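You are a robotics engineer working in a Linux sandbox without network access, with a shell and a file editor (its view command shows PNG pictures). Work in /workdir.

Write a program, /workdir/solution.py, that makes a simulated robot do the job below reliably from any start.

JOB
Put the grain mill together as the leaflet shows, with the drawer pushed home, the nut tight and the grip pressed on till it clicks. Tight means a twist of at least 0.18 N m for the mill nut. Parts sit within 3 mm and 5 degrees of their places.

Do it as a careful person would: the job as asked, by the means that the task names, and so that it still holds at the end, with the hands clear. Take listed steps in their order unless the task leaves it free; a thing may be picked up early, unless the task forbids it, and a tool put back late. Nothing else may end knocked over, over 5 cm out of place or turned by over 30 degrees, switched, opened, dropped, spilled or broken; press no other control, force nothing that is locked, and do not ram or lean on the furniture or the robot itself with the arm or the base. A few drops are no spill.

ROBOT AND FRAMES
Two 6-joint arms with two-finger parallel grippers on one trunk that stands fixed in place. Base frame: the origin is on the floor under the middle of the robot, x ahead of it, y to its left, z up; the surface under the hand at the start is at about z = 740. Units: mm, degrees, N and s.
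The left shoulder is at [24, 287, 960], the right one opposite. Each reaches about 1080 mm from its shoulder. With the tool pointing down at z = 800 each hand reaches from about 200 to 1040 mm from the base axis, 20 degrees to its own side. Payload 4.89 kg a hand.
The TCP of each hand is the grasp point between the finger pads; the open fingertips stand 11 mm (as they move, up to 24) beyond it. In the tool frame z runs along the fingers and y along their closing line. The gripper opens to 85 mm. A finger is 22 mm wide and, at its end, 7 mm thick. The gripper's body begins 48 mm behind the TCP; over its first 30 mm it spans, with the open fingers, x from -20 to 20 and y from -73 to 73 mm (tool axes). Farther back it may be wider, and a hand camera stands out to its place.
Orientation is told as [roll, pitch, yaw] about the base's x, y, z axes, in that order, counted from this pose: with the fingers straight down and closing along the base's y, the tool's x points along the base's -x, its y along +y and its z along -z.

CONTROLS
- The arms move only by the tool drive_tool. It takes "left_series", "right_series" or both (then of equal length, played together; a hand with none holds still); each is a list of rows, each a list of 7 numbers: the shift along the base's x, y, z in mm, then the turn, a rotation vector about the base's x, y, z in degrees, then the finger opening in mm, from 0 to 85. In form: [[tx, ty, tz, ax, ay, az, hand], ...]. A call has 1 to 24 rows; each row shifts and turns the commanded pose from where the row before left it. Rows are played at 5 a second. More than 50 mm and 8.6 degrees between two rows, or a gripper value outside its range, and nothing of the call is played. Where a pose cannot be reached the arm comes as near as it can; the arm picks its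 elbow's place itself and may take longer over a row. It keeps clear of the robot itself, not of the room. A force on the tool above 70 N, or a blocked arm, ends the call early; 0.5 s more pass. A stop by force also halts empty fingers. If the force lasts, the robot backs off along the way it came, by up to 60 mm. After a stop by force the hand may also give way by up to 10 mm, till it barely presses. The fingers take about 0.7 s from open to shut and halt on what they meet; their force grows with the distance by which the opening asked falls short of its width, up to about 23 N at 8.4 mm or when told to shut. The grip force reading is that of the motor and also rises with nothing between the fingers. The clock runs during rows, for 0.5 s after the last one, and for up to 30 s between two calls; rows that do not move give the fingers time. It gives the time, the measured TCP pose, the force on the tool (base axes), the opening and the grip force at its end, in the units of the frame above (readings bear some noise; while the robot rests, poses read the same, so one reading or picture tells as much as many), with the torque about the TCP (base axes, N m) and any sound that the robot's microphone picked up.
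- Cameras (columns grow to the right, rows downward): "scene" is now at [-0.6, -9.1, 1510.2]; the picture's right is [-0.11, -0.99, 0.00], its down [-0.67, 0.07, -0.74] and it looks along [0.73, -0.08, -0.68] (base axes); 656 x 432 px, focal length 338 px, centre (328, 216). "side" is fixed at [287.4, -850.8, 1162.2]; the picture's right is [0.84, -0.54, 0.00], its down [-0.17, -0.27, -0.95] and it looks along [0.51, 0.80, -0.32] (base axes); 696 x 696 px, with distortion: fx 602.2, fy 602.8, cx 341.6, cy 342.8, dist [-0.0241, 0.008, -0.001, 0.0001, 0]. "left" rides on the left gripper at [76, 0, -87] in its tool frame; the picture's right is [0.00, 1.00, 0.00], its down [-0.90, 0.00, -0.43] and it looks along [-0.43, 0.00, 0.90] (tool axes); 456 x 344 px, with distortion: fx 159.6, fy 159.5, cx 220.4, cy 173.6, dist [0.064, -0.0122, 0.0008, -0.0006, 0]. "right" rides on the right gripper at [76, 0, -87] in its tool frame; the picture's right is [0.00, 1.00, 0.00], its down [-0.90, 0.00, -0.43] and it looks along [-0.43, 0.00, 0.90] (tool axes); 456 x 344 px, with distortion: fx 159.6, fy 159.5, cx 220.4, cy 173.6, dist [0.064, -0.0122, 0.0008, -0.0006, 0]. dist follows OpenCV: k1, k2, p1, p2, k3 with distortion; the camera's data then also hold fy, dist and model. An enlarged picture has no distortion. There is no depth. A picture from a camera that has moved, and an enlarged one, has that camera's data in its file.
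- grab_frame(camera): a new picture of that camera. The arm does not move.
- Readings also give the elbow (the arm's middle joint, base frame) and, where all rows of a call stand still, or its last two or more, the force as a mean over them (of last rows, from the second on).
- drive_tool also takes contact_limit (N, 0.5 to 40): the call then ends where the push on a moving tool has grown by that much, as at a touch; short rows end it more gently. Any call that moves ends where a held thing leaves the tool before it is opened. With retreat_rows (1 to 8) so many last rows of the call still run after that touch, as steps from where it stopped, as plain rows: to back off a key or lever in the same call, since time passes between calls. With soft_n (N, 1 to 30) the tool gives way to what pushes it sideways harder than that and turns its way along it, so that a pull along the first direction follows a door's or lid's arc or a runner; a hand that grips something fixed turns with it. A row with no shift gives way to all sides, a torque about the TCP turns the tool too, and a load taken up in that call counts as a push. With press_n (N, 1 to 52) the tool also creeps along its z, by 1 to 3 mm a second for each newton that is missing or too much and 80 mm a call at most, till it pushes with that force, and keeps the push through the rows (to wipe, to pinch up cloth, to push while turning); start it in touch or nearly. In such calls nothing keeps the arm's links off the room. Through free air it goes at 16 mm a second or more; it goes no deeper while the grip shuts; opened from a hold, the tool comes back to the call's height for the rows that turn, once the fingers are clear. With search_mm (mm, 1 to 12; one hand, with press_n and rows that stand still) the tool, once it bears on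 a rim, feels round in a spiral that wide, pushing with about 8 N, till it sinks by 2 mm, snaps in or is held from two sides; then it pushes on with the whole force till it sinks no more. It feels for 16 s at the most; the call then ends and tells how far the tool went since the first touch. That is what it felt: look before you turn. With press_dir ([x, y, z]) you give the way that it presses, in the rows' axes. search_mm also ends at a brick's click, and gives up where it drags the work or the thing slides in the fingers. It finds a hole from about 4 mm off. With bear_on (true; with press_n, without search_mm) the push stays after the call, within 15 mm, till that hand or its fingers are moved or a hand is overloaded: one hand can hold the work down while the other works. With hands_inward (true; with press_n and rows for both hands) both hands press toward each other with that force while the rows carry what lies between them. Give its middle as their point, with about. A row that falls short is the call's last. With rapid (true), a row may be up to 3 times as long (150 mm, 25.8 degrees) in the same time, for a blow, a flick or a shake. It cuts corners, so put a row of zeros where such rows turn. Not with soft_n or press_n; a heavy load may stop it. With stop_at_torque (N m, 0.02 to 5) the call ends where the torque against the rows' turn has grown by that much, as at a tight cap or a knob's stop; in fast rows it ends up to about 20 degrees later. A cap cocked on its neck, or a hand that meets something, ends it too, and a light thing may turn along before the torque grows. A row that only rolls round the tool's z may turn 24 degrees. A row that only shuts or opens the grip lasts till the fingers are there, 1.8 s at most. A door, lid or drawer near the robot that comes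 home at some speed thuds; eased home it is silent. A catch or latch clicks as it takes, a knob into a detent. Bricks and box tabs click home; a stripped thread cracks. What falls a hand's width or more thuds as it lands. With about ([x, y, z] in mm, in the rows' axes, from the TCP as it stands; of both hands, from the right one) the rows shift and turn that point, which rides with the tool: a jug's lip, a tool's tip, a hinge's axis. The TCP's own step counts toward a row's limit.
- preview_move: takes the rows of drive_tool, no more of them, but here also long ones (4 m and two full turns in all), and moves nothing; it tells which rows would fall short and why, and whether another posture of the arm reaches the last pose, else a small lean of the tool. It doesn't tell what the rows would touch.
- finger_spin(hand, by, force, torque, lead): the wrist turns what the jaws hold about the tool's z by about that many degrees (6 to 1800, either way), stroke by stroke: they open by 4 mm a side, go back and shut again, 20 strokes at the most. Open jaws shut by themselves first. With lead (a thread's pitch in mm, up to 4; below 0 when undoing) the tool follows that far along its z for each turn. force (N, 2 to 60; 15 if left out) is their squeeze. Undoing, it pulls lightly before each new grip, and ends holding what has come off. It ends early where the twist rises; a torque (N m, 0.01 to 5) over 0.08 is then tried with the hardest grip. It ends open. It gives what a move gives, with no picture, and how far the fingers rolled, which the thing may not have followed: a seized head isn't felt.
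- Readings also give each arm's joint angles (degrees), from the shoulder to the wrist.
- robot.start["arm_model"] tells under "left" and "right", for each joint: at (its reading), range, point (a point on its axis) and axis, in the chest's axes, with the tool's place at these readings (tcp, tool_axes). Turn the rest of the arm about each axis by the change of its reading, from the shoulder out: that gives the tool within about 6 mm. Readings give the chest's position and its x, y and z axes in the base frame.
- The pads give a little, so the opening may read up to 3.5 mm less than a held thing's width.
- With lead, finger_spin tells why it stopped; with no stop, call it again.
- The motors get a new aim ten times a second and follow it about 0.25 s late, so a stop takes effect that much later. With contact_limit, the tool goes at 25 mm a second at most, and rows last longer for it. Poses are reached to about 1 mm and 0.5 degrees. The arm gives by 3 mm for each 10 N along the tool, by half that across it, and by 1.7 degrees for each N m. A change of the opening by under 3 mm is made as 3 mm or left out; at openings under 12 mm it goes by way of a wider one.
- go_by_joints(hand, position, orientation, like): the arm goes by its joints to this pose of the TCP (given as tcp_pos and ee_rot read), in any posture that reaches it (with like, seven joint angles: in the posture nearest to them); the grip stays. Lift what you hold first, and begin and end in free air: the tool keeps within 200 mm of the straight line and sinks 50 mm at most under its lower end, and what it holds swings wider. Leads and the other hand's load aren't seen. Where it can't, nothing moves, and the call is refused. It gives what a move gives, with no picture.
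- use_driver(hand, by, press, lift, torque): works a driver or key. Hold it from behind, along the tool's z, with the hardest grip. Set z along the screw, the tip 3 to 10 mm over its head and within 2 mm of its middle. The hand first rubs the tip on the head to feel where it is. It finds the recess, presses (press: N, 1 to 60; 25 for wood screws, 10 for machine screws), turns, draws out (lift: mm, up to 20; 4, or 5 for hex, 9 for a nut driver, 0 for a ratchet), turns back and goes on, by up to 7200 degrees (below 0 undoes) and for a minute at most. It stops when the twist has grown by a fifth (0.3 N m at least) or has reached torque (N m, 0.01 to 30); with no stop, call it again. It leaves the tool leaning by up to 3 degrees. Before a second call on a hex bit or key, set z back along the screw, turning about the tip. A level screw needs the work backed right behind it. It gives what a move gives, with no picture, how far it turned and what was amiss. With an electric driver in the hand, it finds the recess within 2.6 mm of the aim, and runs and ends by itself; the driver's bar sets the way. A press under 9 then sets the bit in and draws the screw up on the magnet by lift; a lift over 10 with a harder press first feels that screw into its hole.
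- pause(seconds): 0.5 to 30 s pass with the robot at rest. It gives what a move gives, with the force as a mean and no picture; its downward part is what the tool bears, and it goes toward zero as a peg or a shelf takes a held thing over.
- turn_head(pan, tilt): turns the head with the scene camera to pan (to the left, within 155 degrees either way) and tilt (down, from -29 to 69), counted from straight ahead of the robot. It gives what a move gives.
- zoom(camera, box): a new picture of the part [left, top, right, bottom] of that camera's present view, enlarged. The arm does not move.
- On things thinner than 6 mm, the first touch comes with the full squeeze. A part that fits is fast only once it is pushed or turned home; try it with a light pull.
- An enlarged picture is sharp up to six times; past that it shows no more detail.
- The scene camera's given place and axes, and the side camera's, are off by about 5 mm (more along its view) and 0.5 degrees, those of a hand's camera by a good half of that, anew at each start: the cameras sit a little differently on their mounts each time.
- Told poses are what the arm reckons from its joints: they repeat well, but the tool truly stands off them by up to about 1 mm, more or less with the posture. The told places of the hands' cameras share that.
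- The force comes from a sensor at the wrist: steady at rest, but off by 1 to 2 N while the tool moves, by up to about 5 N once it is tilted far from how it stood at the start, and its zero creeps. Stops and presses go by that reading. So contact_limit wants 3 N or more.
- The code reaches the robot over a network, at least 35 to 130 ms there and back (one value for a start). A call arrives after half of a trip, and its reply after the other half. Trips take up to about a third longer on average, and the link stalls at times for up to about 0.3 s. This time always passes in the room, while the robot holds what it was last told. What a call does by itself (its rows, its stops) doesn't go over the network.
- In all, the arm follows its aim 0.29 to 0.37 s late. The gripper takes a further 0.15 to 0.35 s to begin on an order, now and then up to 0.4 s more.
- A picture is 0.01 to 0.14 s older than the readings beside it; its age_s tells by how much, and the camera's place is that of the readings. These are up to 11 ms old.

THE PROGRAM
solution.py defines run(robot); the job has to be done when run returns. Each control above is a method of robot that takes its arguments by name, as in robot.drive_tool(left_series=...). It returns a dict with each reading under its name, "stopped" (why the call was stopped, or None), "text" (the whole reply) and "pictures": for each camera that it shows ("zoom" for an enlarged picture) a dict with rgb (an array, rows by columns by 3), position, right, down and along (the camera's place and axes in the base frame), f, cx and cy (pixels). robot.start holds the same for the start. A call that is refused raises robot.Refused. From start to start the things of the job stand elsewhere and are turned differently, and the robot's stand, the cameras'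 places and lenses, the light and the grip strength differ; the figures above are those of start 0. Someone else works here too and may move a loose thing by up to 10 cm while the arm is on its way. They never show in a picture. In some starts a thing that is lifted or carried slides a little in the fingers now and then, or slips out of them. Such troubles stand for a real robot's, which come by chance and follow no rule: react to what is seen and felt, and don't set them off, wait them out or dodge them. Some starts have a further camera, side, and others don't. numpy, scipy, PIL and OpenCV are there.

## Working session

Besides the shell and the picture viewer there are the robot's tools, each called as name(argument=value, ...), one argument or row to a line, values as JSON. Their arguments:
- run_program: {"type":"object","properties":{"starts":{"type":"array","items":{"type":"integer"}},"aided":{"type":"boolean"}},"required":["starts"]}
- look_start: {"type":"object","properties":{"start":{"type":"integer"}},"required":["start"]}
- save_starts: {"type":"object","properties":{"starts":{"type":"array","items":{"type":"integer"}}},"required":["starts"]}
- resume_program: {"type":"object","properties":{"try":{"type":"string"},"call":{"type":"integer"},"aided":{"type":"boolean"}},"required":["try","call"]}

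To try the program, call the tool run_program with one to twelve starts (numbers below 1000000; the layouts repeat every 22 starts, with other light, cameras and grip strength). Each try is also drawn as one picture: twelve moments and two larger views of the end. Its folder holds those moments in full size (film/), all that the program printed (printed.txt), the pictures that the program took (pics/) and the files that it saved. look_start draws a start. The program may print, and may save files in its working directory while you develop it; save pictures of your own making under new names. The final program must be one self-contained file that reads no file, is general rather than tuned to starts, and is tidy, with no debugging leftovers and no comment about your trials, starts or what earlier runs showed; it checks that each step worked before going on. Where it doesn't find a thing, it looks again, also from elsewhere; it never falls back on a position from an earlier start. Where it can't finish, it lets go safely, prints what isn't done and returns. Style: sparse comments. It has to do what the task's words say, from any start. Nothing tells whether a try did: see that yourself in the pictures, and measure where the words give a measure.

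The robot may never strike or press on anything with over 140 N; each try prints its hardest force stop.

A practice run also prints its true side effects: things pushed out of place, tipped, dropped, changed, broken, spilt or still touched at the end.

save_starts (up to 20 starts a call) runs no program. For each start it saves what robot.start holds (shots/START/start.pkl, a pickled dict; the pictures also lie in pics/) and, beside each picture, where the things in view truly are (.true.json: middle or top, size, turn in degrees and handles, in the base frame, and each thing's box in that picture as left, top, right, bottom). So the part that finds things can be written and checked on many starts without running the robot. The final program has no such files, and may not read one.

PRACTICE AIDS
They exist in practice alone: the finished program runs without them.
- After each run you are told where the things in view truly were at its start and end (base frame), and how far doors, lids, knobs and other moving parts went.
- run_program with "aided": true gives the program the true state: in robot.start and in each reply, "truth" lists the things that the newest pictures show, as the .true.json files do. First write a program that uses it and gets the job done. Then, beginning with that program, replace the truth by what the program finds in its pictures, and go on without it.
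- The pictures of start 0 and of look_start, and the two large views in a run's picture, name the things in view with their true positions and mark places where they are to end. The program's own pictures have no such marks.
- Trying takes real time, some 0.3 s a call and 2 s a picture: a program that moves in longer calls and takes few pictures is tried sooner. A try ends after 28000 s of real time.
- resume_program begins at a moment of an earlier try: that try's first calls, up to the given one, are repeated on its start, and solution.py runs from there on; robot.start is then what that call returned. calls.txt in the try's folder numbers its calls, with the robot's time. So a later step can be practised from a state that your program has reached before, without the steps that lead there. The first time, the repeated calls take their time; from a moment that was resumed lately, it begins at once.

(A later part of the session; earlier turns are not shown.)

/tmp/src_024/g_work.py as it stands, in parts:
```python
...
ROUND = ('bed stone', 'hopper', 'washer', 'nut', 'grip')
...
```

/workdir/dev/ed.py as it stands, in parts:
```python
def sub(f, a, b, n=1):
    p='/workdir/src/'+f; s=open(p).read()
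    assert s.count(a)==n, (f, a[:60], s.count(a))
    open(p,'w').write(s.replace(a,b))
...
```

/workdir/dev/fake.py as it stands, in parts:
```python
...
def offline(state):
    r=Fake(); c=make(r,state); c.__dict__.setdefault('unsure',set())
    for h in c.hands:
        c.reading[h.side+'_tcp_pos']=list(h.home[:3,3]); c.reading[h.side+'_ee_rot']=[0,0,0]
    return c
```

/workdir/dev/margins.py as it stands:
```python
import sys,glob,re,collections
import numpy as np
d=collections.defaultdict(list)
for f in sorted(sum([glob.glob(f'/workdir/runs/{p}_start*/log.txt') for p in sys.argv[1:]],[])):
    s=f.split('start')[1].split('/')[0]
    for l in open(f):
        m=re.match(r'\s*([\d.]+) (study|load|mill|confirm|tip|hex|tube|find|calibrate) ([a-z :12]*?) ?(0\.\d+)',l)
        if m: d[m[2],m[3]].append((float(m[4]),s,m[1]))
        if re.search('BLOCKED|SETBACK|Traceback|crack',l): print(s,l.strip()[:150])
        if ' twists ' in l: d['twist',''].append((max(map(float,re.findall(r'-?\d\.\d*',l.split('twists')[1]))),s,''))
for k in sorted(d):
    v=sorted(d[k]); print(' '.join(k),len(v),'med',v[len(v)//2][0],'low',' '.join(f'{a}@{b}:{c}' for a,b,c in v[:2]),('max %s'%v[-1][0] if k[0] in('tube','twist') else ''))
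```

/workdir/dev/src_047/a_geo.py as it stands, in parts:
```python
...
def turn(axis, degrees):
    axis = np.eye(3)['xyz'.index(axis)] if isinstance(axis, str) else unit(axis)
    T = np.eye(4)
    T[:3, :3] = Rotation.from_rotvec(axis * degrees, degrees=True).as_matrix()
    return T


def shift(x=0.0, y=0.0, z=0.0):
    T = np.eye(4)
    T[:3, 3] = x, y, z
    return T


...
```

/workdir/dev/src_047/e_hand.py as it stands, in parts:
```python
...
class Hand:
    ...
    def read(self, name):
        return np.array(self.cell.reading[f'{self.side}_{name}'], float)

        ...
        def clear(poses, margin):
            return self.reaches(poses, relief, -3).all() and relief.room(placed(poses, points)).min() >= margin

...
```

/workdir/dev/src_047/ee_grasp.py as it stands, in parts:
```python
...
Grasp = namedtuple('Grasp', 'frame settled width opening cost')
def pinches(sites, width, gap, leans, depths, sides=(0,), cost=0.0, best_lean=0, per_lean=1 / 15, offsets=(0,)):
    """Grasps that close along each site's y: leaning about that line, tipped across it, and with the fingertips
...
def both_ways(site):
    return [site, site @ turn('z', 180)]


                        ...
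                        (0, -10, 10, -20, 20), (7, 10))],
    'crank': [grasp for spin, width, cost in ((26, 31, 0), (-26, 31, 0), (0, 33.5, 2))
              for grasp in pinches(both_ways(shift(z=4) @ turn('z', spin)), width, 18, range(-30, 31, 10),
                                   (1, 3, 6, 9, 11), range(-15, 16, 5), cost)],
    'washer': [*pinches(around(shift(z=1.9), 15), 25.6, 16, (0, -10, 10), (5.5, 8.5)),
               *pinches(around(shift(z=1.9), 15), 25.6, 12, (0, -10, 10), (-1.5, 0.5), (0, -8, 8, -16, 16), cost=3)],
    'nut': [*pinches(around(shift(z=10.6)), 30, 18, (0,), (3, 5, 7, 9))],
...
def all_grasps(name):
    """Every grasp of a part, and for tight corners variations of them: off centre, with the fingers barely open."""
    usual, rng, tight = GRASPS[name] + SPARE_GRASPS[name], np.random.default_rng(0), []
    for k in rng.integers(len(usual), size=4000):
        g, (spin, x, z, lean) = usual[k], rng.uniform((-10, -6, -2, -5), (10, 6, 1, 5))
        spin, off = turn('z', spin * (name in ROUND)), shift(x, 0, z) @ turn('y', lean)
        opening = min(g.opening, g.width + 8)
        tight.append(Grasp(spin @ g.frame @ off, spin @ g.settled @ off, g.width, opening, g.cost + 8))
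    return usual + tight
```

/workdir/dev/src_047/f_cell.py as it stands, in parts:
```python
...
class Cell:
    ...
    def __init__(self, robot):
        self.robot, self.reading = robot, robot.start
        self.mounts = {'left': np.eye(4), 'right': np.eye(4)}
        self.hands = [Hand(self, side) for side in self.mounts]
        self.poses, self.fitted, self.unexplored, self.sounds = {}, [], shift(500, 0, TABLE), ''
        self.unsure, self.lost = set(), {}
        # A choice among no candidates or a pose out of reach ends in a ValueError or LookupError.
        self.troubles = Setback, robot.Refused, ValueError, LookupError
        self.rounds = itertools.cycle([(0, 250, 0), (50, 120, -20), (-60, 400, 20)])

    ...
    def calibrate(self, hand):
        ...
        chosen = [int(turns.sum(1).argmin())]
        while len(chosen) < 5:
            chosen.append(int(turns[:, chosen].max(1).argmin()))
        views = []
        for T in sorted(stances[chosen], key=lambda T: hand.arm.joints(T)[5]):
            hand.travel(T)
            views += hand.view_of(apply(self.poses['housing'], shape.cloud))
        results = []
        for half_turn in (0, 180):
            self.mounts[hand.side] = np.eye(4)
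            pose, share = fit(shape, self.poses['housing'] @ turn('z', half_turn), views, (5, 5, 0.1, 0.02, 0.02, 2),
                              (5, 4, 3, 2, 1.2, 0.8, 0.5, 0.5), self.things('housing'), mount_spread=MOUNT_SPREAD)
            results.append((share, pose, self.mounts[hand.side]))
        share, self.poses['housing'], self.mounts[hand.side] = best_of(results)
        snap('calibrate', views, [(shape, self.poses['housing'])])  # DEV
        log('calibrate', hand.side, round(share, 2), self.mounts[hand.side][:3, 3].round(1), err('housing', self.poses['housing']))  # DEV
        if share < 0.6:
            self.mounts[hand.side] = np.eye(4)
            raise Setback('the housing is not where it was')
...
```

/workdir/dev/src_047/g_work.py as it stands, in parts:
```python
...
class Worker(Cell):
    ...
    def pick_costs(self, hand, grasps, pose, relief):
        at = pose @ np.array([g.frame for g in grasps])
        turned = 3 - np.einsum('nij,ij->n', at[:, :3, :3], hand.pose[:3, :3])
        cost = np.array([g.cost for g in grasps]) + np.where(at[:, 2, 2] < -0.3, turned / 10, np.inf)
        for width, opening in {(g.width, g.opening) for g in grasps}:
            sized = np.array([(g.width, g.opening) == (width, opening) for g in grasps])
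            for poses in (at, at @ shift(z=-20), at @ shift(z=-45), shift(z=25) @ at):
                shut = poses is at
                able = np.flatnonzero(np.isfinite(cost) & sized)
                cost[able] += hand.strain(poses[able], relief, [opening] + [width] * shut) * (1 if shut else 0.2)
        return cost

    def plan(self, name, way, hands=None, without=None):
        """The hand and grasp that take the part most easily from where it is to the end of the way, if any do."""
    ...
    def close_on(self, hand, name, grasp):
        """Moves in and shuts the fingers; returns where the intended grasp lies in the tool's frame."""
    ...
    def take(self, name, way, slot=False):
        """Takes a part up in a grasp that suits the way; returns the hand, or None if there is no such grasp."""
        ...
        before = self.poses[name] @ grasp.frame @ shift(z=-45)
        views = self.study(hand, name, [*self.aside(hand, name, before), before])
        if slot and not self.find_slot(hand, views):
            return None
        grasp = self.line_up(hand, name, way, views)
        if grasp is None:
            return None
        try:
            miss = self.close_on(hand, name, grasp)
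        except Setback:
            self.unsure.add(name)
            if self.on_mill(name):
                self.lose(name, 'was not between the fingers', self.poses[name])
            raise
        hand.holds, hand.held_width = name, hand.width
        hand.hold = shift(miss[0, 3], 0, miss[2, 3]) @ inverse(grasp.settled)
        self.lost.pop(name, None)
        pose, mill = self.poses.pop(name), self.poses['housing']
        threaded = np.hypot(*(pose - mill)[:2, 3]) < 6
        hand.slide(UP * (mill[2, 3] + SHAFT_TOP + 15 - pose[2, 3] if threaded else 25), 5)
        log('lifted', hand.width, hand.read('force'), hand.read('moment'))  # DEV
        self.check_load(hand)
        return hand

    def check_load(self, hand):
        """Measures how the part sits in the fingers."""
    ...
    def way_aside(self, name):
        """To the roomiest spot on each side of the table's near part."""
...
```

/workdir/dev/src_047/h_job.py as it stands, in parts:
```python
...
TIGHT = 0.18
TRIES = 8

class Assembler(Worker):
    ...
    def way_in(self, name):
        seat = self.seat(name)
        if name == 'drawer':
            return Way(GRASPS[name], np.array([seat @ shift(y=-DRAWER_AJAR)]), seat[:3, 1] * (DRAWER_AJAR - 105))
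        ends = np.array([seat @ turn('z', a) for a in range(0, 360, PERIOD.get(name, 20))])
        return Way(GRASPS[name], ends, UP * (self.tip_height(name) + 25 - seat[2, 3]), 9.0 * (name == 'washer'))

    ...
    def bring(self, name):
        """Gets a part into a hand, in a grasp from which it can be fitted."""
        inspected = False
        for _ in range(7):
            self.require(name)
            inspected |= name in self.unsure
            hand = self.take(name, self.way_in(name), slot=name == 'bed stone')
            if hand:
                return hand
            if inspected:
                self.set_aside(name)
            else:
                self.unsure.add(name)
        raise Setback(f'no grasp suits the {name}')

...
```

run_program(
  starts=[116,117,118,119,120,128],
  aided=true,
)

```text
start 116: the program ran to its end; ended at 1172 s after 592 calls; force stops 0; side effects: none; picture: runs/051_start116/film.png
truly, at the start (base frame, mm): mill housing middle [848.0, -36.0, 841.0], turned -88.0 degrees; bed stone middle [717.0, 117.0, 758.0], turned -9.0 degrees; runner stone middle [762.0, 282.0, 790.0], turned -88.0 degrees; hopper middle [899.0, 242.0, 795.0], turned 93.0 degrees; crank middle [929.0, -227.0, 771.0], turned 95.0 degrees; thrust washer middle [855.0, -330.0, 758.0], turned -90.0 degrees; flour drawer middle [803.0, -215.0, 774.0], turned -90.0 degrees; crank grip middle [926.0, -450.0, 753.0], turned 17.0 degrees; mill nut middle [741.0, -305.0, 756.0], turned 102.0 degrees; crank board middle [855.0, -260.0, 748.0], turned -90.0 degrees; stone board middle [839.0, 225.0, 744.0], turned -88.0 degrees
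truly, at the end (base frame, mm): mill housing middle [642.0, -33.0, 841.0], turned -77.0 degrees; bed stone middle [642.0, -33.0, 834.0], turned -77.0 degrees; runner stone middle [642.0, -32.0, 886.0], turned -137.0 degrees; hopper middle [641.0, -32.0, 868.0], turned 67.0 degrees; crank middle [645.0, -46.0, 935.0], turned -78.0 degrees; thrust washer middle [642.0, -33.0, 929.0], turned -62.0 degrees; flour drawer middle [625.0, -36.0, 780.0], turned -77.0 degrees; crank grip middle [660.0, -116.0, 949.0], turned 45.0 degrees; mill nut middle [642.0, -33.0, 939.0], turned 30.0 degrees
truly, parts that move: light switch rocker turns from -7 (shut) to 7 (open) degrees: -7 at the start, -7 to -7 on the way, -7 at the end
Setback: the housing is not where it was.
Setback: the hopper slipped out of the fingers.
Setback: the crank slipped out of the fingers.
DONE 1171.8

start 117: the program ran to its end; ended at 923 s after 446 calls; force stops 0; side effects: none; picture: runs/051_start117/film.png
truly, at the start (base frame, mm): mill housing middle [795.0, 75.0, 841.0], turned -93.0 degrees; bed stone middle [793.0, 221.0, 758.0], turned -106.0 degrees; runner stone middle [726.0, 383.0, 790.0], turned -90.0 degrees; hopper middle [864.0, 353.0, 795.0], turned -49.0 degrees; crank middle [890.0, -133.0, 771.0], turned -90.0 degrees; thrust washer middle [805.0, -230.0, 758.0], turned -90.0 degrees; flour drawer middle [722.0, -117.0, 774.0], turned 11.0 degrees; crank grip middle [816.0, -64.0, 761.0], turned 130.0 degrees; mill nut middle [654.0, -233.0, 748.0], turned -35.0 degrees; stone board middle [800.0, 323.0, 744.0], turned -90.0 degrees; crank board middle [805.0, -160.0, 748.0], turned -90.0 degrees
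truly, at the end (base frame, mm): mill housing middle [623.0, 75.0, 841.0], turned -108.0 degrees; bed stone middle [623.0, 75.0, 834.0], turned -107.0 degrees; runner stone middle [623.0, 76.0, 886.0], turned -106.0 degrees; hopper middle [622.0, 76.0, 868.0], turned -79.0 degrees; crank middle [619.0, 63.0, 935.0], turned -107.0 degrees; thrust washer middle [622.0, 75.0, 929.0], turned -47.0 degrees; flour drawer middle [607.0, 80.0, 780.0], turned -108.0 degrees; crank grip middle [598.0, -6.0, 948.0], turned 138.0 degrees; mill nut middle [623.0, 75.0, 939.0], turned -127.0 degrees
truly, parts that move: light switch rocker turns from -7 (shut) to 7 (open) degrees: -7 at the start, -7 to -7 on the way, -7 at the end
DONE 923.4

start 118: the program ran to its end; ended at 876 s after 432 calls; force stops 0; side effects: none; picture: runs/051_start118/film.png
truly, at the start (base frame, mm): mill housing middle [861.0, -8.0, 841.0], turned -94.0 degrees; bed stone middle [776.0, 218.0, 758.0], turned -99.0 degrees; runner stone middle [761.0, 303.0, 790.0], turned -78.0 degrees; hopper middle [941.0, 277.0, 795.0], turned -102.0 degrees; crank middle [923.0, -241.0, 771.0], turned 102.0 degrees; thrust washer middle [855.0, -330.0, 758.0], turned -90.0 degrees; flour drawer middle [725.0, -219.0, 774.0], turned -165.0 degrees; crank grip middle [882.0, -450.0, 753.0], turned 69.0 degrees; mill nut middle [826.0, -281.0, 756.0], turned 71.0 degrees
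truly, at the end (base frame, mm): mill housing middle [649.0, -6.0, 841.0], turned -109.0 degrees; bed stone middle [649.0, -6.0, 834.0], turned -110.0 degrees; runner stone middle [649.0, -7.0, 886.0], turned -50.0 degrees; hopper middle [649.0, -6.0, 868.0], turned -128.0 degrees; crank middle [645.0, -20.0, 935.0], turned -110.0 degrees; thrust washer middle [649.0, -6.0, 929.0], turned -61.0 degrees; flour drawer middle [633.0, -1.0, 780.0], turned -109.0 degrees; crank grip middle [621.0, -87.0, 948.0], turned 145.0 degrees; mill nut middle [649.0, -6.0, 939.0], turned 36.0 degrees
DONE 876.1

start 119: the program ran to its end; ended at 887 s after 442 calls; force stops 0; side effects: none; picture: runs/051_start119/film.png
truly, at the start (base frame, mm): mill housing middle [770.0, -21.0, 841.0], turned -78.0 degrees; bed stone middle [825.0, 134.0, 758.0], turned 161.0 degrees; runner stone middle [649.0, 295.0, 790.0], turned -94.0 degrees; hopper middle [821.0, 283.0, 795.0], turned -87.0 degrees; crank middle [840.0, -233.0, 771.0], turned -90.0 degrees; thrust washer middle [755.0, -330.0, 758.0], turned -90.0 degrees; flour drawer middle [682.0, -222.0, 774.0], turned -45.0 degrees; crank grip middle [930.0, -408.0, 753.0], turned 159.0 degrees; mill nut middle [680.0, -330.0, 756.0], turned -90.0 degrees; crank board middle [755.0, -260.0, 748.0], turned -90.0 degrees; stone board middle [720.0, 230.0, 744.0], turned -94.0 degrees
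truly, at the end (base frame, mm): mill housing middle [625.0, -19.0, 841.0], turned -74.0 degrees; bed stone middle [625.0, -19.0, 834.0], turned 104.0 degrees; runner stone middle [625.0, -19.0, 886.0], turned -135.0 degrees; hopper middle [624.0, -19.0, 868.0], turned -119.0 degrees; crank middle [628.0, -32.0, 935.0], turned -76.0 degrees; thrust washer middle [624.0, -19.0, 929.0], turned -70.0 degrees; flour drawer middle [608.0, -23.0, 780.0], turned -74.0 degrees; crank grip middle [646.0, -102.0, 949.0], turned -130.0 degrees; mill nut middle [625.0, -19.0, 939.0], turned -135.0 degrees
truly, parts that move: light switch rocker turns from -7 (shut) to 7 (open) degrees: -7 at the start, -7 to -7 on the way, -7 at the end
DONE 886.7

start 120: the program ran to its end; ended at 1190 s after 652 calls; force stops 0; side effects: none; picture: runs/051_start120/film.png
truly, at the start (base frame, mm): mill housing middle [790.0, 22.0, 841.0], turned 95.0 degrees; bed stone middle [747.0, 252.0, 758.0], turned -177.0 degrees; runner stone middle [738.0, 330.0, 790.0], turned -83.0 degrees; hopper middle [895.0, 279.0, 795.0], turned 99.0 degrees; crank middle [955.0, -188.0, 770.0], turned 118.0 degrees; thrust washer middle [855.0, -280.0, 758.0], turned -90.0 degrees; flour drawer middle [803.0, -165.0, 774.0], turned -90.0 degrees; crank grip middle [951.0, -315.0, 761.0], turned -20.0 degrees; mill nut middle [776.0, -268.0, 756.0], turned 12.0 degrees; stone board middle [819.0, 280.0, 744.0], turned -83.0 degrees
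truly, at the end (base frame, mm): mill housing middle [626.0, 26.0, 841.0], turned 116.0 degrees; bed stone middle [626.0, 25.0, 834.0], turned 116.0 degrees; runner stone middle [626.0, 26.0, 886.0], turned -124.0 degrees; hopper middle [626.0, 26.0, 868.0], turned 67.0 degrees; crank middle [938.0, -231.0, 763.0], turned 163.0 degrees; thrust washer middle [853.0, -293.0, 758.0], turned -93.0 degrees; flour drawer middle [641.0, 32.0, 780.0], turned 116.0 degrees; crank grip middle [949.0, -329.0, 761.0], turned 26.0 degrees; mill nut middle [775.0, -277.0, 756.0], turned 10.0 degrees; crank board middle [856.0, -223.0, 748.0], turned -92.0 degrees; mill leaflet middle [1126.0, -32.0, 873.0], turned -88.0 degrees
truly, parts that move: light switch rocker turns from -7 (shut) to 7 (open) degrees: -7 at the start, -7 to -7 on the way, -7 at the end
Setback: the hopper slipped out of the fingers.
Setback: the fingers did not close on the crank.
Setback: the crank slipped out of the fingers.
Setback: the fingers did not close on the crank.
Setback: the fingers did not close on the crank.
Setback: the fingers did not close on the crank.
Setback: the fingers did not close on the crank.
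Setback: the crank is not where it was.
Setback: the fingers did not close on the crank.
FAILED Setback('too many setbacks')

start 128: the program ran to its end; ended at 902 s after 443 calls; force stops 0; side effects: none; picture: runs/051_start128/film.png
truly, at the start (base frame, mm): mill housing middle [755.0, -27.0, 841.0], turned -83.0 degrees; bed stone middle [846.0, 169.0, 758.0], turned 22.0 degrees; runner stone middle [660.0, 288.0, 790.0], turned -77.0 degrees; hopper middle [826.0, 312.0, 795.0], turned -14.0 degrees; crank middle [861.0, -227.0, 767.0], turned 64.0 degrees; thrust washer middle [755.0, -330.0, 758.0], turned -90.0 degrees; flour drawer middle [703.0, -215.0, 774.0], turned -90.0 degrees; crank grip middle [934.0, -414.0, 753.0], turned 147.0 degrees; mill nut middle [714.0, -303.0, 756.0], turned -89.0 degrees; crank board middle [755.0, -260.0, 748.0], turned -90.0 degrees; stone board middle [747.0, 246.0, 744.0], turned -77.0 degrees
truly, at the end (base frame, mm): mill housing middle [624.0, -25.0, 841.0], turned -76.0 degrees; bed stone middle [625.0, -25.0, 834.0], turned -77.0 degrees; runner stone middle [624.0, -25.0, 886.0], turned -136.0 degrees; hopper middle [624.0, -25.0, 868.0], turned -51.0 degrees; crank middle [627.0, -38.0, 935.0], turned -77.0 degrees; thrust washer middle [624.0, -24.0, 929.0], turned -62.0 degrees; flour drawer middle [608.0, -29.0, 780.0], turned -76.0 degrees; crank grip middle [643.0, -108.0, 949.0], turned 158.0 degrees; mill nut middle [624.0, -25.0, 939.0], turned -134.0 degrees
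truly, parts that move: light switch rocker turns from -7 (shut) to 7 (open) degrees: -7 at the start, -7 to -7 on the way, -7 at the end
DONE 902.2
```

```bash
cd /workdir; python dev/margins.py 051 | grep -v -E "^(confirm|load|mill|study|calib|find)"
```

```text
116 52.7 SETBACK the housing is not where it was
116 466.8 SETBACK the hopper slipped out of the fingers
116 645.9 SETBACK the crank slipped out of the fingers
120 407.9 SETBACK the hopper slipped out of the fingers
120 557.4 SETBACK the fingers did not close on the crank
120 620.2 SETBACK the crank slipped out of the fingers
120 722.9 SETBACK the fingers did not close on the crank
120 814.0 SETBACK the fingers did not close on the crank
120 913.1 SETBACK the fingers did not close on the crank
120 1013.0 SETBACK the fingers did not close on the crank
120 1078.7 SETBACK the crank is not where it was
120 1187.1 SETBACK the fingers did not close on the crank
120 1188.2 Traceback (most recent call last):
hex  5 med 0.78 low 0.66@118:473.6 0.77@116:748.1 
tip  38 med 0.66 low 0.53@118:823.4 0.58@117:869.2 
tube bed stone 6 med 0.24 low 0.16@118:117.8 0.21@116:179.9 max 0.29
tube runner 6 med 0.8 low 0.77@128:125.7 0.8@116:187.3 max 0.83
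twist  5 med 0.31 low 0.3@119: 0.3@128: max 0.39
```

```bash
cd /workdir && awk '$1>530 && $1<920' runs/051_start120/log.txt | grep -v -E "still|refit" | cut -c1-175 | head -80; ls runs/051_start120 | grep -E "crank|setback" | grep jpg | tr '\n' ' '
```

```text
 531.8 mill housing 0.79 [-0.1  0.1  0.6] 0.1 ERR[0.9 0.  2.5] yaw0.3 t0
 531.8 confirm hopper 0.81 [-0.5  0.4 -0.3] 0.1 0.0 ERR[0.6 0.5 1.8] yaw-90.7 t0
 533.3 STATE before_crank 296
 533.3 plan crank Way 5.8 right (array([ 0.19, -0.38, -0.9 ]), array([ 2., -0., 26.]), 3.7)
 544.5 study crank 0.77 0.82 moved [-2.4  0.5  0.2] tilt 19.8 ERR[-2.7  0.9  1.5] yaw0.1 t20
 547.0 study crank 0.7 0.76 moved [-2.1  0.3  0.1] tilt 19.7 ERR[-2.3  0.6  1.4] yaw0.1 t20
 547.0 plan crank Way 7.5 right (array([ 0.16, -0.33, -0.93]), array([ 2., -0., 26.]), 5.3)
 550.8 feel [  4.1  -8.6 -24.2] None [ 951.3 -191.2  786. ] [1.  0.  0.3] 49.1
 552.5 feel [ 0.9 -2.2 -4.9] None [ 952.2 -192.9  781.5] [ 1.6 -1.3  0.1] 49.1
 554.1 closed crank 0.0 26.6 [ 0.8 -0.7  0.8] [0.1 0.3 0.6]
 557.4 SETBACK the fingers did not close on the crank
 558.5 STATE setback309 309
 581.9 find rests 0.66 
 581.9 find crank 0.51 ERR[-3.4  1.7  0.9] yaw-0.4 t0
 596.2 study crank 0.7 0.76 moved [ 2.1 -1.1 -0. ] tilt 0.0 ERR[-1.4  0.6  0.9] yaw0.3 t0
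 600.5 study crank 0.64 0.65 moved [ 2.3 -1.4 -0. ] tilt 0.0 ERR[-1.2  0.3  0.9] yaw0.3 t0
 600.5 plan crank Way 8.7 right (array([ 0.07, -0.18, -0.98]), array([ 1.,  0., 26.]), 4.0)
 604.9 study crank 0.76 0.81 moved [ 0.1  0.1 -0. ] tilt 0.0 ERR[-1.1  0.4  0.9] yaw0.3 t0
 607.1 study crank 0.7 0.74 moved [ 0.1 -0.1  0. ] tilt 0.0 ERR[-1.1  0.2  0.9] yaw0.3 t0
 607.1 plan crank Way 10.4 right (array([ 0.07, -0.18, -0.98]), array([ 1.,  0., 26.]), 4.0)
 613.6 feel [  1.9  -4.7 -25.5] None [ 954.6 -204.9  780.6] [ 1.8 -1.1  0.6] 49.1
 616.2 feel [ -0.   -0.6 -10.8] stopped in row 10 [ 954.3 -205.7  773.5] [ 0.1 -0.9  2.1] 49.1
 618.7 closed crank 31.2 33.9 [1.5 1.1 1.6] [0.  0.1 0.4]
 620.2 LOST crank [ 955. -210.  767.]
 620.2 SETBACK the crank slipped out of the fingers
 621.3 STATE setback355 355
 649.2 find crank 0.52 ERR[ 3.   0.5 -8. ] yaw0.3 t0
 649.2 rummage crank 0.52 ERR[ 3.   0.5 -8. ] yaw0.3 t0 0
 649.2 rummage crank 0.4 ERR[113.7 -20.1  -1.5] yaw-145.3 t0 4
 684.5 study crank 0.69 0.75 moved [-4.5 -0.9  0.9] tilt 0.0 ERR[-1.5 -0.4  1.9] yaw0.5 t0
 688.8 study crank 0.67 0.69 moved [-4.5 -0.8  0.6] tilt 0.0 ERR[-1.5 -0.3  1.7] yaw0.5 t0
 688.8 plan crank Way inf None None
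 692.5 study crank 0.71 0.76 moved [ 0.1 -0.1 -0.3] tilt 0.0 ERR[-1.4 -0.4  1.4] yaw0.6 t0
 697.5 study crank 0.69 0.73 moved [-0.1 -0.1  0. ] tilt 0.0 ERR[-1.6 -0.4  1.7] yaw0.5 t0
 697.5 plan crank Way inf None None
 697.5 plan crank WayAside 11.7 right (array([ 0.06, -0.09, -0.99]), array([-3.,  0., 28.]), 11.3)
 705.1 study crank 0.66 0.73 moved [ 0.3  0.1 -0.3] tilt 0.0 ERR[-1.3 -0.3  1.4] yaw0.3 t0
 707.3 study crank 0.66 0.74 moved [ 0.4 -0.  -0.4] tilt 0.0 ERR[-1.2 -0.4  1.2] yaw0.4 t0
 707.3 plan crank WayAside 11.4 right (array([ 0.06, -0.09, -0.99]), array([-3.,  0., 28.]), 11.3)
 714.0 feel [  1.5  -2.3 -25.9] None [ 943.9 -214.7  783.2] [ 0.9 -1.2  0.8] 39.8
 716.5 feel [  0.8  -0.7 -10.9] stopped in row 10 [ 944.5 -215.8  777.4] [ 1.6 -0.7  1.3] 39.8
 719.0 closed crank 0.0 27.5 [0.8 0.3 4.8] [-0.3  0.4  3.6]
 722.9 SETBACK the fingers did not close on the crank
 724.0 STATE setback409 409
 747.3 find rests 0.68 
 747.3 find crank 0.49 ERR[-4.1  1.   1.6] yaw-0.2 t0
 747.3 rummage crank 0.49 ERR[-4.1  1.   1.6] yaw-0.2 t0 0
 747.3 rummage crank 0.42 ERR[116.6  -9.   -2.6] yaw-146.6 t0 2
 786.2 study crank 0.66 0.57 moved [ 5.8 -3.6  5.9] tilt 0.0 ERR[ 1.7 -2.6  7.6] yaw0.6 t0
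 795.5 study crank 0.68 0.67 moved [ 5.4 -1.1  5.9] tilt 0.0 ERR[ 1.3 -0.   7.6] yaw0.6 t0
 795.5 plan crank Way 3.3 right (array([ 0.12, -0.13, -0.98]), array([ 1.,  0., 24.]), 2.0)
 801.1 study crank 0.71 0.74 moved [-5.2  2.8 -0. ] tilt 0.0 ERR[-3.9  2.8  7.6] yaw0.6 t0
 803.3 study crank 0.67 0.72 moved [-5.4  3.  -0. ] tilt 0.0 ERR[-4.1  2.9  7.6] yaw0.6 t0
 803.3 plan crank Way 3.2 right (array([ 0.12, -0.13, -0.98]), array([ 1.,  0., 24.]), 2.0)
 807.1 feel [  3.1  -3.3 -25.6] None [ 942.3 -217.3  784.9] [ 1.5 -1.1  1. ] 49.1
 808.9 feel [ 1.  -0.2 -5.3] None [ 942.9 -216.7  779.5] [ 0.6 -1.1  0.7] 49.1
 810.6 closed crank 0.0 24.1 [-0.7 -2.3  3.8] [-0.5  0.6  1.8]
 814.0 SETBACK the fingers did not close on the crank
 815.0 STATE setback455 455
 841.7 find nut 0.42 ERR[-0.1 -0.5  1.7] yaw-8.3 t0
 841.7 find crank 0.5 ERR[-0.   1.   1.1] yaw0.1 t0
 841.7 rummage crank 0.5 ERR[-0.   1.   1.1] yaw0.1 t0 0
 841.7 rummage crank 0.34 ERR[112.5  -0.7   2.9] yaw-130.1 t0 4
 876.7 study crank 0.69 0.76 moved [-2.2 -1.1  0.1] tilt 0.0 ERR[-2.2 -0.1  1.6] yaw0.6 t0
 880.8 study crank 0.65 0.66 moved [-1.9 -1.  -0. ] tilt 0.0 ERR[-1.9 -0.   1.5] yaw0.6 t0
 880.8 plan crank Way inf None None
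 885.6 study crank 0.73 0.79 moved [-0.3  0.1  0.2] tilt 0.0 ERR[-2.3  0.   1.7] yaw0.6 t0
 889.7 study crank 0.71 0.75 moved [-0.2  0.   0.2] tilt 0.0 ERR[-2.1 -0.   1.6] yaw0.6 t0
 889.7 plan crank Way inf None None
 889.7 plan crank WayAside 11.5 right (array([ 0.06, -0.09, -0.99]), array([-3.,  0., 28.]), 11.3)
 895.6 study crank 0.65 0.72 moved [ 0.2  0.4 -0.2] tilt 0.0 ERR[-1.9  0.4  1.5] yaw0.4 t0
 897.8 study crank 0.64 0.73 moved [ 0.1  0.3 -0.2] tilt 0.0 ERR[-2.   0.2  1.5] yaw0.5 t0
 897.8 plan crank WayAside 11.4 right (array([ 0.06, -0.09, -0.99]), array([-3.,  0., 28.]), 11.3)
 904.8 feel [  1.6  -2.2 -25.9] None [ 946.7 -218.2  782.9] [ 1.5 -0.9  0.3] 39.4
 907.1 feel [  0.3  -0.3 -10.4] stopped in row 9  [ 946.3 -218.   777.3] [ 1.4 -0.7  1.4] 39.8
 909.6 closed crank 0.0 24.3 [0.3 1.1 5.6] [-0.8  1.3  3.3]
 913.1 SETBACK the fingers did not close on the crank
 914.1 STATE setback507 507
snap_035_setback.jpg snap_046_study_crank.jpg snap_047_study_crank.jpg snap_048_setback.jpg snap_050_study_crank.jpg snap_051_study_crank.jpg snap_052_study_crank.jpg snap_053_study_crank.jpg snap_054_setback.jpg snap_056_circle_crank.jpg snap_057_study_crank.jpg snap_058_study_crank.jpg snap_059_study_crank.jpg snap_060_study_crank.jpg snap_061_study_crank.jpg snap_062_study_crank.jpg snap_063_setback.jpg snap_065_circle_crank.jpg snap_066_study_crank.jpg snap_067_study_crank.jpg snap_068_study_crank.jpg snap_069_study_crank.jpg snap_070_setback.jpg snap_072_circle_crank.jpg snap_073_study_crank.jpg snap_074_study_crank.jpg snap_075_study_crank.jpg snap_076_study_crank.jpg snap_077_study_crank.jpg snap_078_study_crank.jpg snap_079_setback.jpg snap_081_circle_crank.jpg snap_082_study_crank.jpg snap_083_study_crank.jpg snap_084_study_crank.jpg snap_085_study_crank.jpg snap_086_study_crank.jpg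 snap_087_study_crank.jpg snap_088_setback.jpg snap_090_circle_crank.jpg snap_091_study_crank.jpg snap_092_study_crank.jpg snap_093_setback.jpg snap_095_circle_crank.jpg snap_096_study_crank.jpg snap_097_study_crank.jpg snap_098_study_crank.jpg snap_099_study_crank.jpg snap_100_study_crank.jpg snap_101_study_crank.jpg snap_102_study_crank.jpg snap_103_study_crank.jpg snap_104_setback.jpg 
```

```bash
cd /workdir && python - <<'E'
import cv2,numpy as np
d='runs/051_start120/'
ims=[cv2.imread(d+f) for f in('snap_047_study_crank.jpg','snap_062_study_crank.jpg','snap_078_study_crank.jpg')]
ims=[cv2.resize(i[:344,:912],None,fx=1.4,fy=1.4) for i in ims]
cv2.imwrite('/tmp/m.png',np.vstack(ims))
E
grep -E "calibrate|mill housing|confirm" runs/051_start120/log.txt | cut -c1-130 | head -14; grep -h "calibrate" runs/0{49,50,51}_*/log.txt | cut -c8-90
```

```text
  52.3 calibrate right 0.67 [ 0.  -1.1 -0.5] ERR[-1.6  0.2  0.5] yaw0.0 t0
  81.0 calibrate left 0.75 [-0.1  3.4 -3.4] ERR[1.  0.5 0.6] yaw-0.2 t0
 158.6 mill housing 0.83 [1.1 1.5 0.1] 21.5 ERR[0.9 0.4 0.6] yaw0.3 t0
 191.6 mill housing 0.67 [-0.1 -2.   1.3] -0.3 ERR[ 1.  -1.6  1.9] yaw0.0 t0
 246.0 mill housing 0.83 [-0.6  0.6 -0.9] 0.2 ERR[ 0.4 -0.9  1. ] yaw0.2 t0
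 246.0 confirm drawer 0.75 [-0.9 -1.   0. ] 0.1 0.1 ERR[ 1.  -0.3  0.2] yaw0.3 t0
 291.1 mill housing 0.82 [-0.8  0.2  0.3] 0.1 ERR[-0.4 -0.8  1.3] yaw0.2 t0
 329.2 mill housing 0.76 [ 0.9  0.1 -0.9] -0.0 ERR[-0.  -0.8  1.1] yaw0.2 t0
 329.2 confirm bed stone 0.79 [0.1 0.  0.4] 0.3 -0.0 ERR[0.1 0.  1. ] yaw-179.8 t0
 361.5 mill housing 0.84 [0.5 1.1 1.4] -0.0 ERR[0.5 0.2 2.5] yaw0.2 t0
 386.6 mill housing 0.83 [ 0.1 -0.3 -0.5] 0.0 ERR[ 0.4 -0.3  2. ] yaw0.3 t0
 386.6 confirm runner 0.73 [-0.6  0.4 -0.1] 0.2 -0.5 ERR[0.6 0.3 1.4] yaw59.8 t0
 503.7 mill housing 0.81 [1.4 1.1 0.2] 0.0 ERR[0.7 0.2 2. ] yaw0.3 t0
 531.8 mill housing 0.79 [-0.1  0.1  0.6] 0.1 ERR[0.9 0.  2.5] yaw0.3 t0
calibrate right 0.75 [ 2.7 -2.2 -3.3] ERR[ 0.  -1.3  0.1] yaw0.5 t0
calibrate left 0.76 [-1.5 -0.8 -2.9] ERR[0.5 1.6 0.2] yaw0.6 t0
calibrate right 0.66 [-2.9  1.2 -6.4] ERR[-0.1 -1.6 -0.5] yaw0.4 t0
calibrate left 0.77 [-1.2  0.7  5.2] ERR[0.3 1.7 0.3] yaw-0.0 t0
calibrate right 0.72 [ 2.2 -4.6 -4.2] ERR[ 1.9  0.2 -0.6] yaw0.0 t0
calibrate left 0.71 [ 1.1 -1.6 -4.7] ERR[-0.6  1.   0.3] yaw0.1 t0
calibrate right 0.69 [0.6 0.1 0.4] ERR[ 1.  -1.5 -0.8] yaw-0.0 t0
calibrate left 0.72 [-1.9 -1.1 -2.3] ERR[0.2 0.8 0.2] yaw-0.1 t0
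calibrate right 0.74 [0.7 0.3 3.1] ERR[-2.8  0.4 -0.2] yaw0.0 t0
calibrate left 0.76 [ 2.  -2.7 -3.6] ERR[ 0.  -0.5  0. ] yaw0.1 t0
calibrate right 0.74 [ 2.7  1.8 -2. ] ERR[-0.3  0.7 -0.6] yaw-0.0 t0
calibrate left 0.7 [ 0.8  2.2 -1.3] ERR[-0.1  0.   0.2] yaw0.1 t0
calibrate right 0.74 [-0.2  2.5 -8.1] ERR[ 1.3  0.6 -0.4] yaw0.6 t0
calibrate left 0.76 [-2.8 -0.3 -4.2] ERR[-1.6 -0.5  0.4] yaw0.3 t0
calibrate right 0.69 [ 0.5  0.3 -4.7] ERR[-0.5  0.5  0.1] yaw-0.3 t0
calibrate left 0.75 [ 2.4 -2.6  1.4] ERR[ 0.3 -1.4  0.2] yaw-0.6 t0
calibrate right 0.73 [-0.2  3.2 -1.5] ERR[ 1.2 -0.2 -0.1] yaw-0.1 t0
calibrate left 0.73 [ 2.9  0.  -3.9] ERR[-1.2  0.   0.3] yaw0.0 t0
calibrate right 0.75 [ 1.4 -0.2 -3. ] ERR[ 0.4  0.7 -0.1] yaw0.4 t0
calibrate left 0.73 [-1.7 -2.  -1.3] ERR[0.6 0.4 0.3] yaw0.3 t0
calibrate right 0.73 [-4.3  2.8  2.6] ERR[-1.4  0.8  0. ] yaw0.2 t0
calibrate left 0.69 [ 0.5 -0.7  5. ] ERR[-0.6 -1.1  0.3] yaw-0.1 t0
calibrate right 0.71 [-0.  -0.1  6. ] ERR[1.9 1.  0.3] yaw-0.0 t0
calibrate left 0.74 [-1.6  0.5 -2.1] ERR[-0.8 -0.5  0.8] yaw-0.4 t0
calibrate right 0.33 [1.9 0.6 2.4] ERR[2.5 2.6 0.4] yaw88.9 t0
calibrate right 0.69 [-0.9 -3.9  2.2] ERR[0.9 1.1 0.2] yaw-0.2 t0
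calibrate left 0.71 [ 0.   0.1 -5.1] ERR[-0.9  1.2  0.4] yaw-0.5 t0
calibrate right 0.72 [-5.2 -1.6 -4.3] ERR[1.3 0.2 0.2] yaw0.5 t0
calibrate left 0.75 [-2.3 -0.2 -4.5] ERR[-1.4 -0.2  0.5] yaw0.3 t0
calibrate right 0.68 [ 1.2  3.2 -8. ] ERR[ 0.1  1.2 -0.6] yaw0.1 t0
calibrate left 0.74 [-3.8  1.   1.8] ERR[-0.2  1.1  0. ] yaw-0.1 t0
calibrate right 0.7 [-2.6 -2.   1.3] ERR[1.4 0.3 0.6] yaw-0.4 t0
calibrate left 0.74 [ 1.4 -3.8  1.3] ERR[-0.9  1.4  0.4] yaw-0.6 t0
calibrate right 0.67 [ 0.  -1.1 -0.5] ERR[-1.6  0.2  0.5] yaw0.0 t0
calibrate left 0.75 [-0.1  3.4 -3.4] ERR[1.  0.5 0.6] yaw-0.2 t0
calibrate right 0.74 [-3.4 -0.   3.2] ERR[0.4 0.  0.4] yaw0.2 t0
calibrate left 0.76 [-1.  -2.5 -3.8] ERR[-0.8  0.6  0.6] yaw0.2 t0
```

View /tmp/m.png

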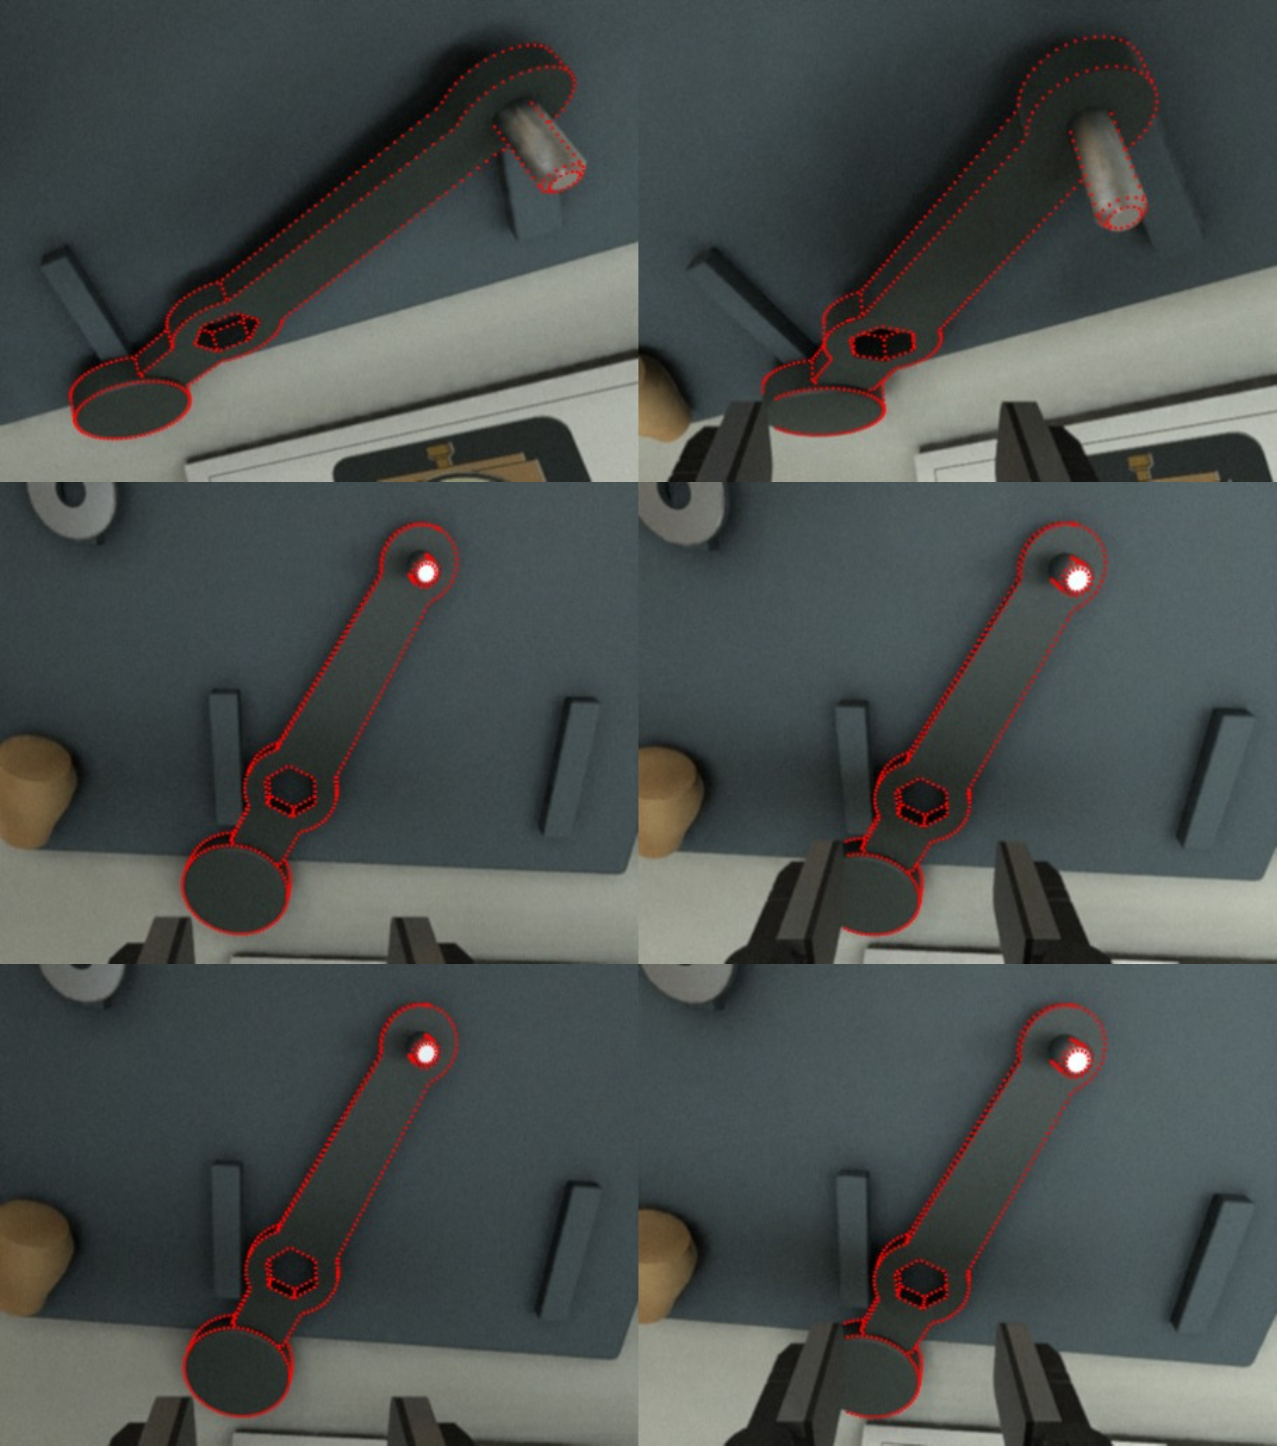

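```bash
cd /workdir && export OMP_NUM_THREADS=1 && python - <<'E'
exec(open('dev/ed.py').read())
sub('f_cell.py',"self.unsure, self.lost = set(), {}","self.unsure, self.lost, self.missed = set(), {}, []")
sub('f_cell.py',"""        for half_turn in (0, 180):
            self.mounts[hand.side] = np.eye(4)
            pose, share = fit(shape, self.poses['housing'] @ turn('z', half_turn), views,""","""        for spin in range(0, 360, 90):
            self.mounts[hand.side] = np.eye(4)
            pose, share = fit(shape, self.poses['housing'] @ turn('z', spin), views,""")
sub('g_work.py',"""        for width, opening in {(g.width, g.opening) for g in grasps}:
""","""        for T in self.missed:
            cost += 8 * (np.linalg.norm(at[:, :3, 3] - T[:3, 3], axis=1) < 14) * (abs(at[:, :3, 1] @ T[:3, 1]) > 0.85)
        for width, opening in {(g.width, g.opening) for g in grasps}:
""")
sub('g_work.py',"""        try:
            miss = self.close_on(hand, name, grasp)
""","""        self.missed.append(self.poses[name] @ grasp.frame)
        try:
            miss = self.close_on(hand, name, grasp)
""")
sub('g_work.py',"""        self.check_load(hand)
        return hand
""","""        self.check_load(hand)
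        self.missed.clear()
        return hand
""")
sub('h_job.py',"""        \"\"\"Gets a part into a hand, in a grasp from which it can be fitted.\"\"\"""","""        \"\"\"Gets a part into a hand, in a grasp from which it can be fitted; if need be, by way of an open spot.\"\"\"""")
sub('h_job.py',"""            hand = self.take(name, self.way_in(name), slot=name == 'bed stone')
""","""            hand = len(self.missed) < 2 and self.take(name, self.way_in(name), slot=name == 'bed stone')
""")
sub('h_job.py',"TRIES = 8","TRIES = 11")
sub('ee_grasp.py',"""    'crank': [grasp for spin, width, cost in ((26, 31, 0), (-26, 31, 0), (0, 33.5, 2))
              for grasp in pinches(both_ways(shift(z=4) @ turn('z', spin)), width, 18, range(-30, 31, 10),
                                   (1, 3, 6, 9, 11), range(-15, 16, 5), cost)],
""","""    'crank': [grasp for spin, width, cost in ((26, 31, 0), (-26, 31, 0), (0, 33.5, 2))
              for depth, tip in ((1, 5), (3, 10), (6, 15), (9, 15), (11, 15))
              for grasp in pinches(both_ways(shift(z=4) @ turn('z', spin)), width, 18, range(-30, 31, 10), (depth,),
                                   range(-tip, tip + 1, 5), cost + (11 - depth) / 6)],
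""")
sub('ee_grasp.py',"""rng.uniform((-10, -6, -2, -5), (10, 6, 1, 5))
        spin, off = turn('z', spin * (name in ROUND)), shift(x, 0, z) @ turn('y', lean)
        opening = min(g.opening, g.width + 8)
        tight.append(Grasp(spin @ g.frame @ off, spin @ g.settled @ off, g.width, opening, g.cost + 8))
""","""rng.uniform((-10, -6, -2, -5), (10, 6, 1, 5))
        spin, off = turn('z', spin * (name in ROUND)), shift(x, 0, z) @ turn('y', lean)
        opening = min(g.opening, g.width + 8)
        tight.append(Grasp(spin @ g.frame @ off, spin @ g.settled @ off, g.width, opening, g.cost + 10 - 3 * z))
""")
E
cat dev/fake.py; cat > /tmp/t1.py <<'E'
exec(open('/workdir/dev/fake.py').read())
for st in ('before_crank','setback309','setback355','setback409','setback507'):
    c=offline(f'/workdir/runs/051_start120/state_{st}.pkl')
    if 'crank' not in c.poses: print(st,'lost'); continue
    print(st); c.plan('crank',c.way_in('crank')); c.plan('crank',c.way_aside('crank'))
E
python /tmp/t1.py
```

```text
exec(open('/workdir/dev/harness.py').read())
class Fake:
    class Refused(Exception): pass
    def __init__(s,k=0): s.start=dict(pickle.load(open(f'/workdir/shots/{k}/start.pkl','rb')))
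def log(*a): print(*a)
def snap(*a): pass
def offline(state):
    r=Fake(); c=make(r,state); c.__dict__.setdefault('unsure',set())
    for h in c.hands:
        c.reading[h.side+'_tcp_pos']=list(h.home[:3,3]); c.reading[h.side+'_ee_rot']=[0,0,0]
    return c
before_crank
plan crank Way 5.8 right (array([ 0.19, -0.38, -0.9 ]), array([ 2., -0., 26.]), 3.7)
plan crank WayAside 5.5 right (array([ 0.19, -0.38, -0.9 ]), array([ 2., -0., 26.]), 3.7)
setback309
plan crank Way 7.9 right (array([ 0.16, -0.33, -0.93]), array([ 2., -0., 26.]), 5.3)
plan crank WayAside 7.6 right (array([ 0.16, -0.33, -0.93]), array([ 2., -0., 26.]), 5.3)
setback355 lost
setback409
plan crank Way inf None None
plan crank WayAside 13.0 right (array([-0.,  0., -1.]), array([-32.,   0.,  25.]), 11.5)
setback507
plan crank Way inf None None
plan crank WayAside 13.0 right (array([-0.,  0., -1.]), array([-32.,   0.,  25.]), 11.5)
```

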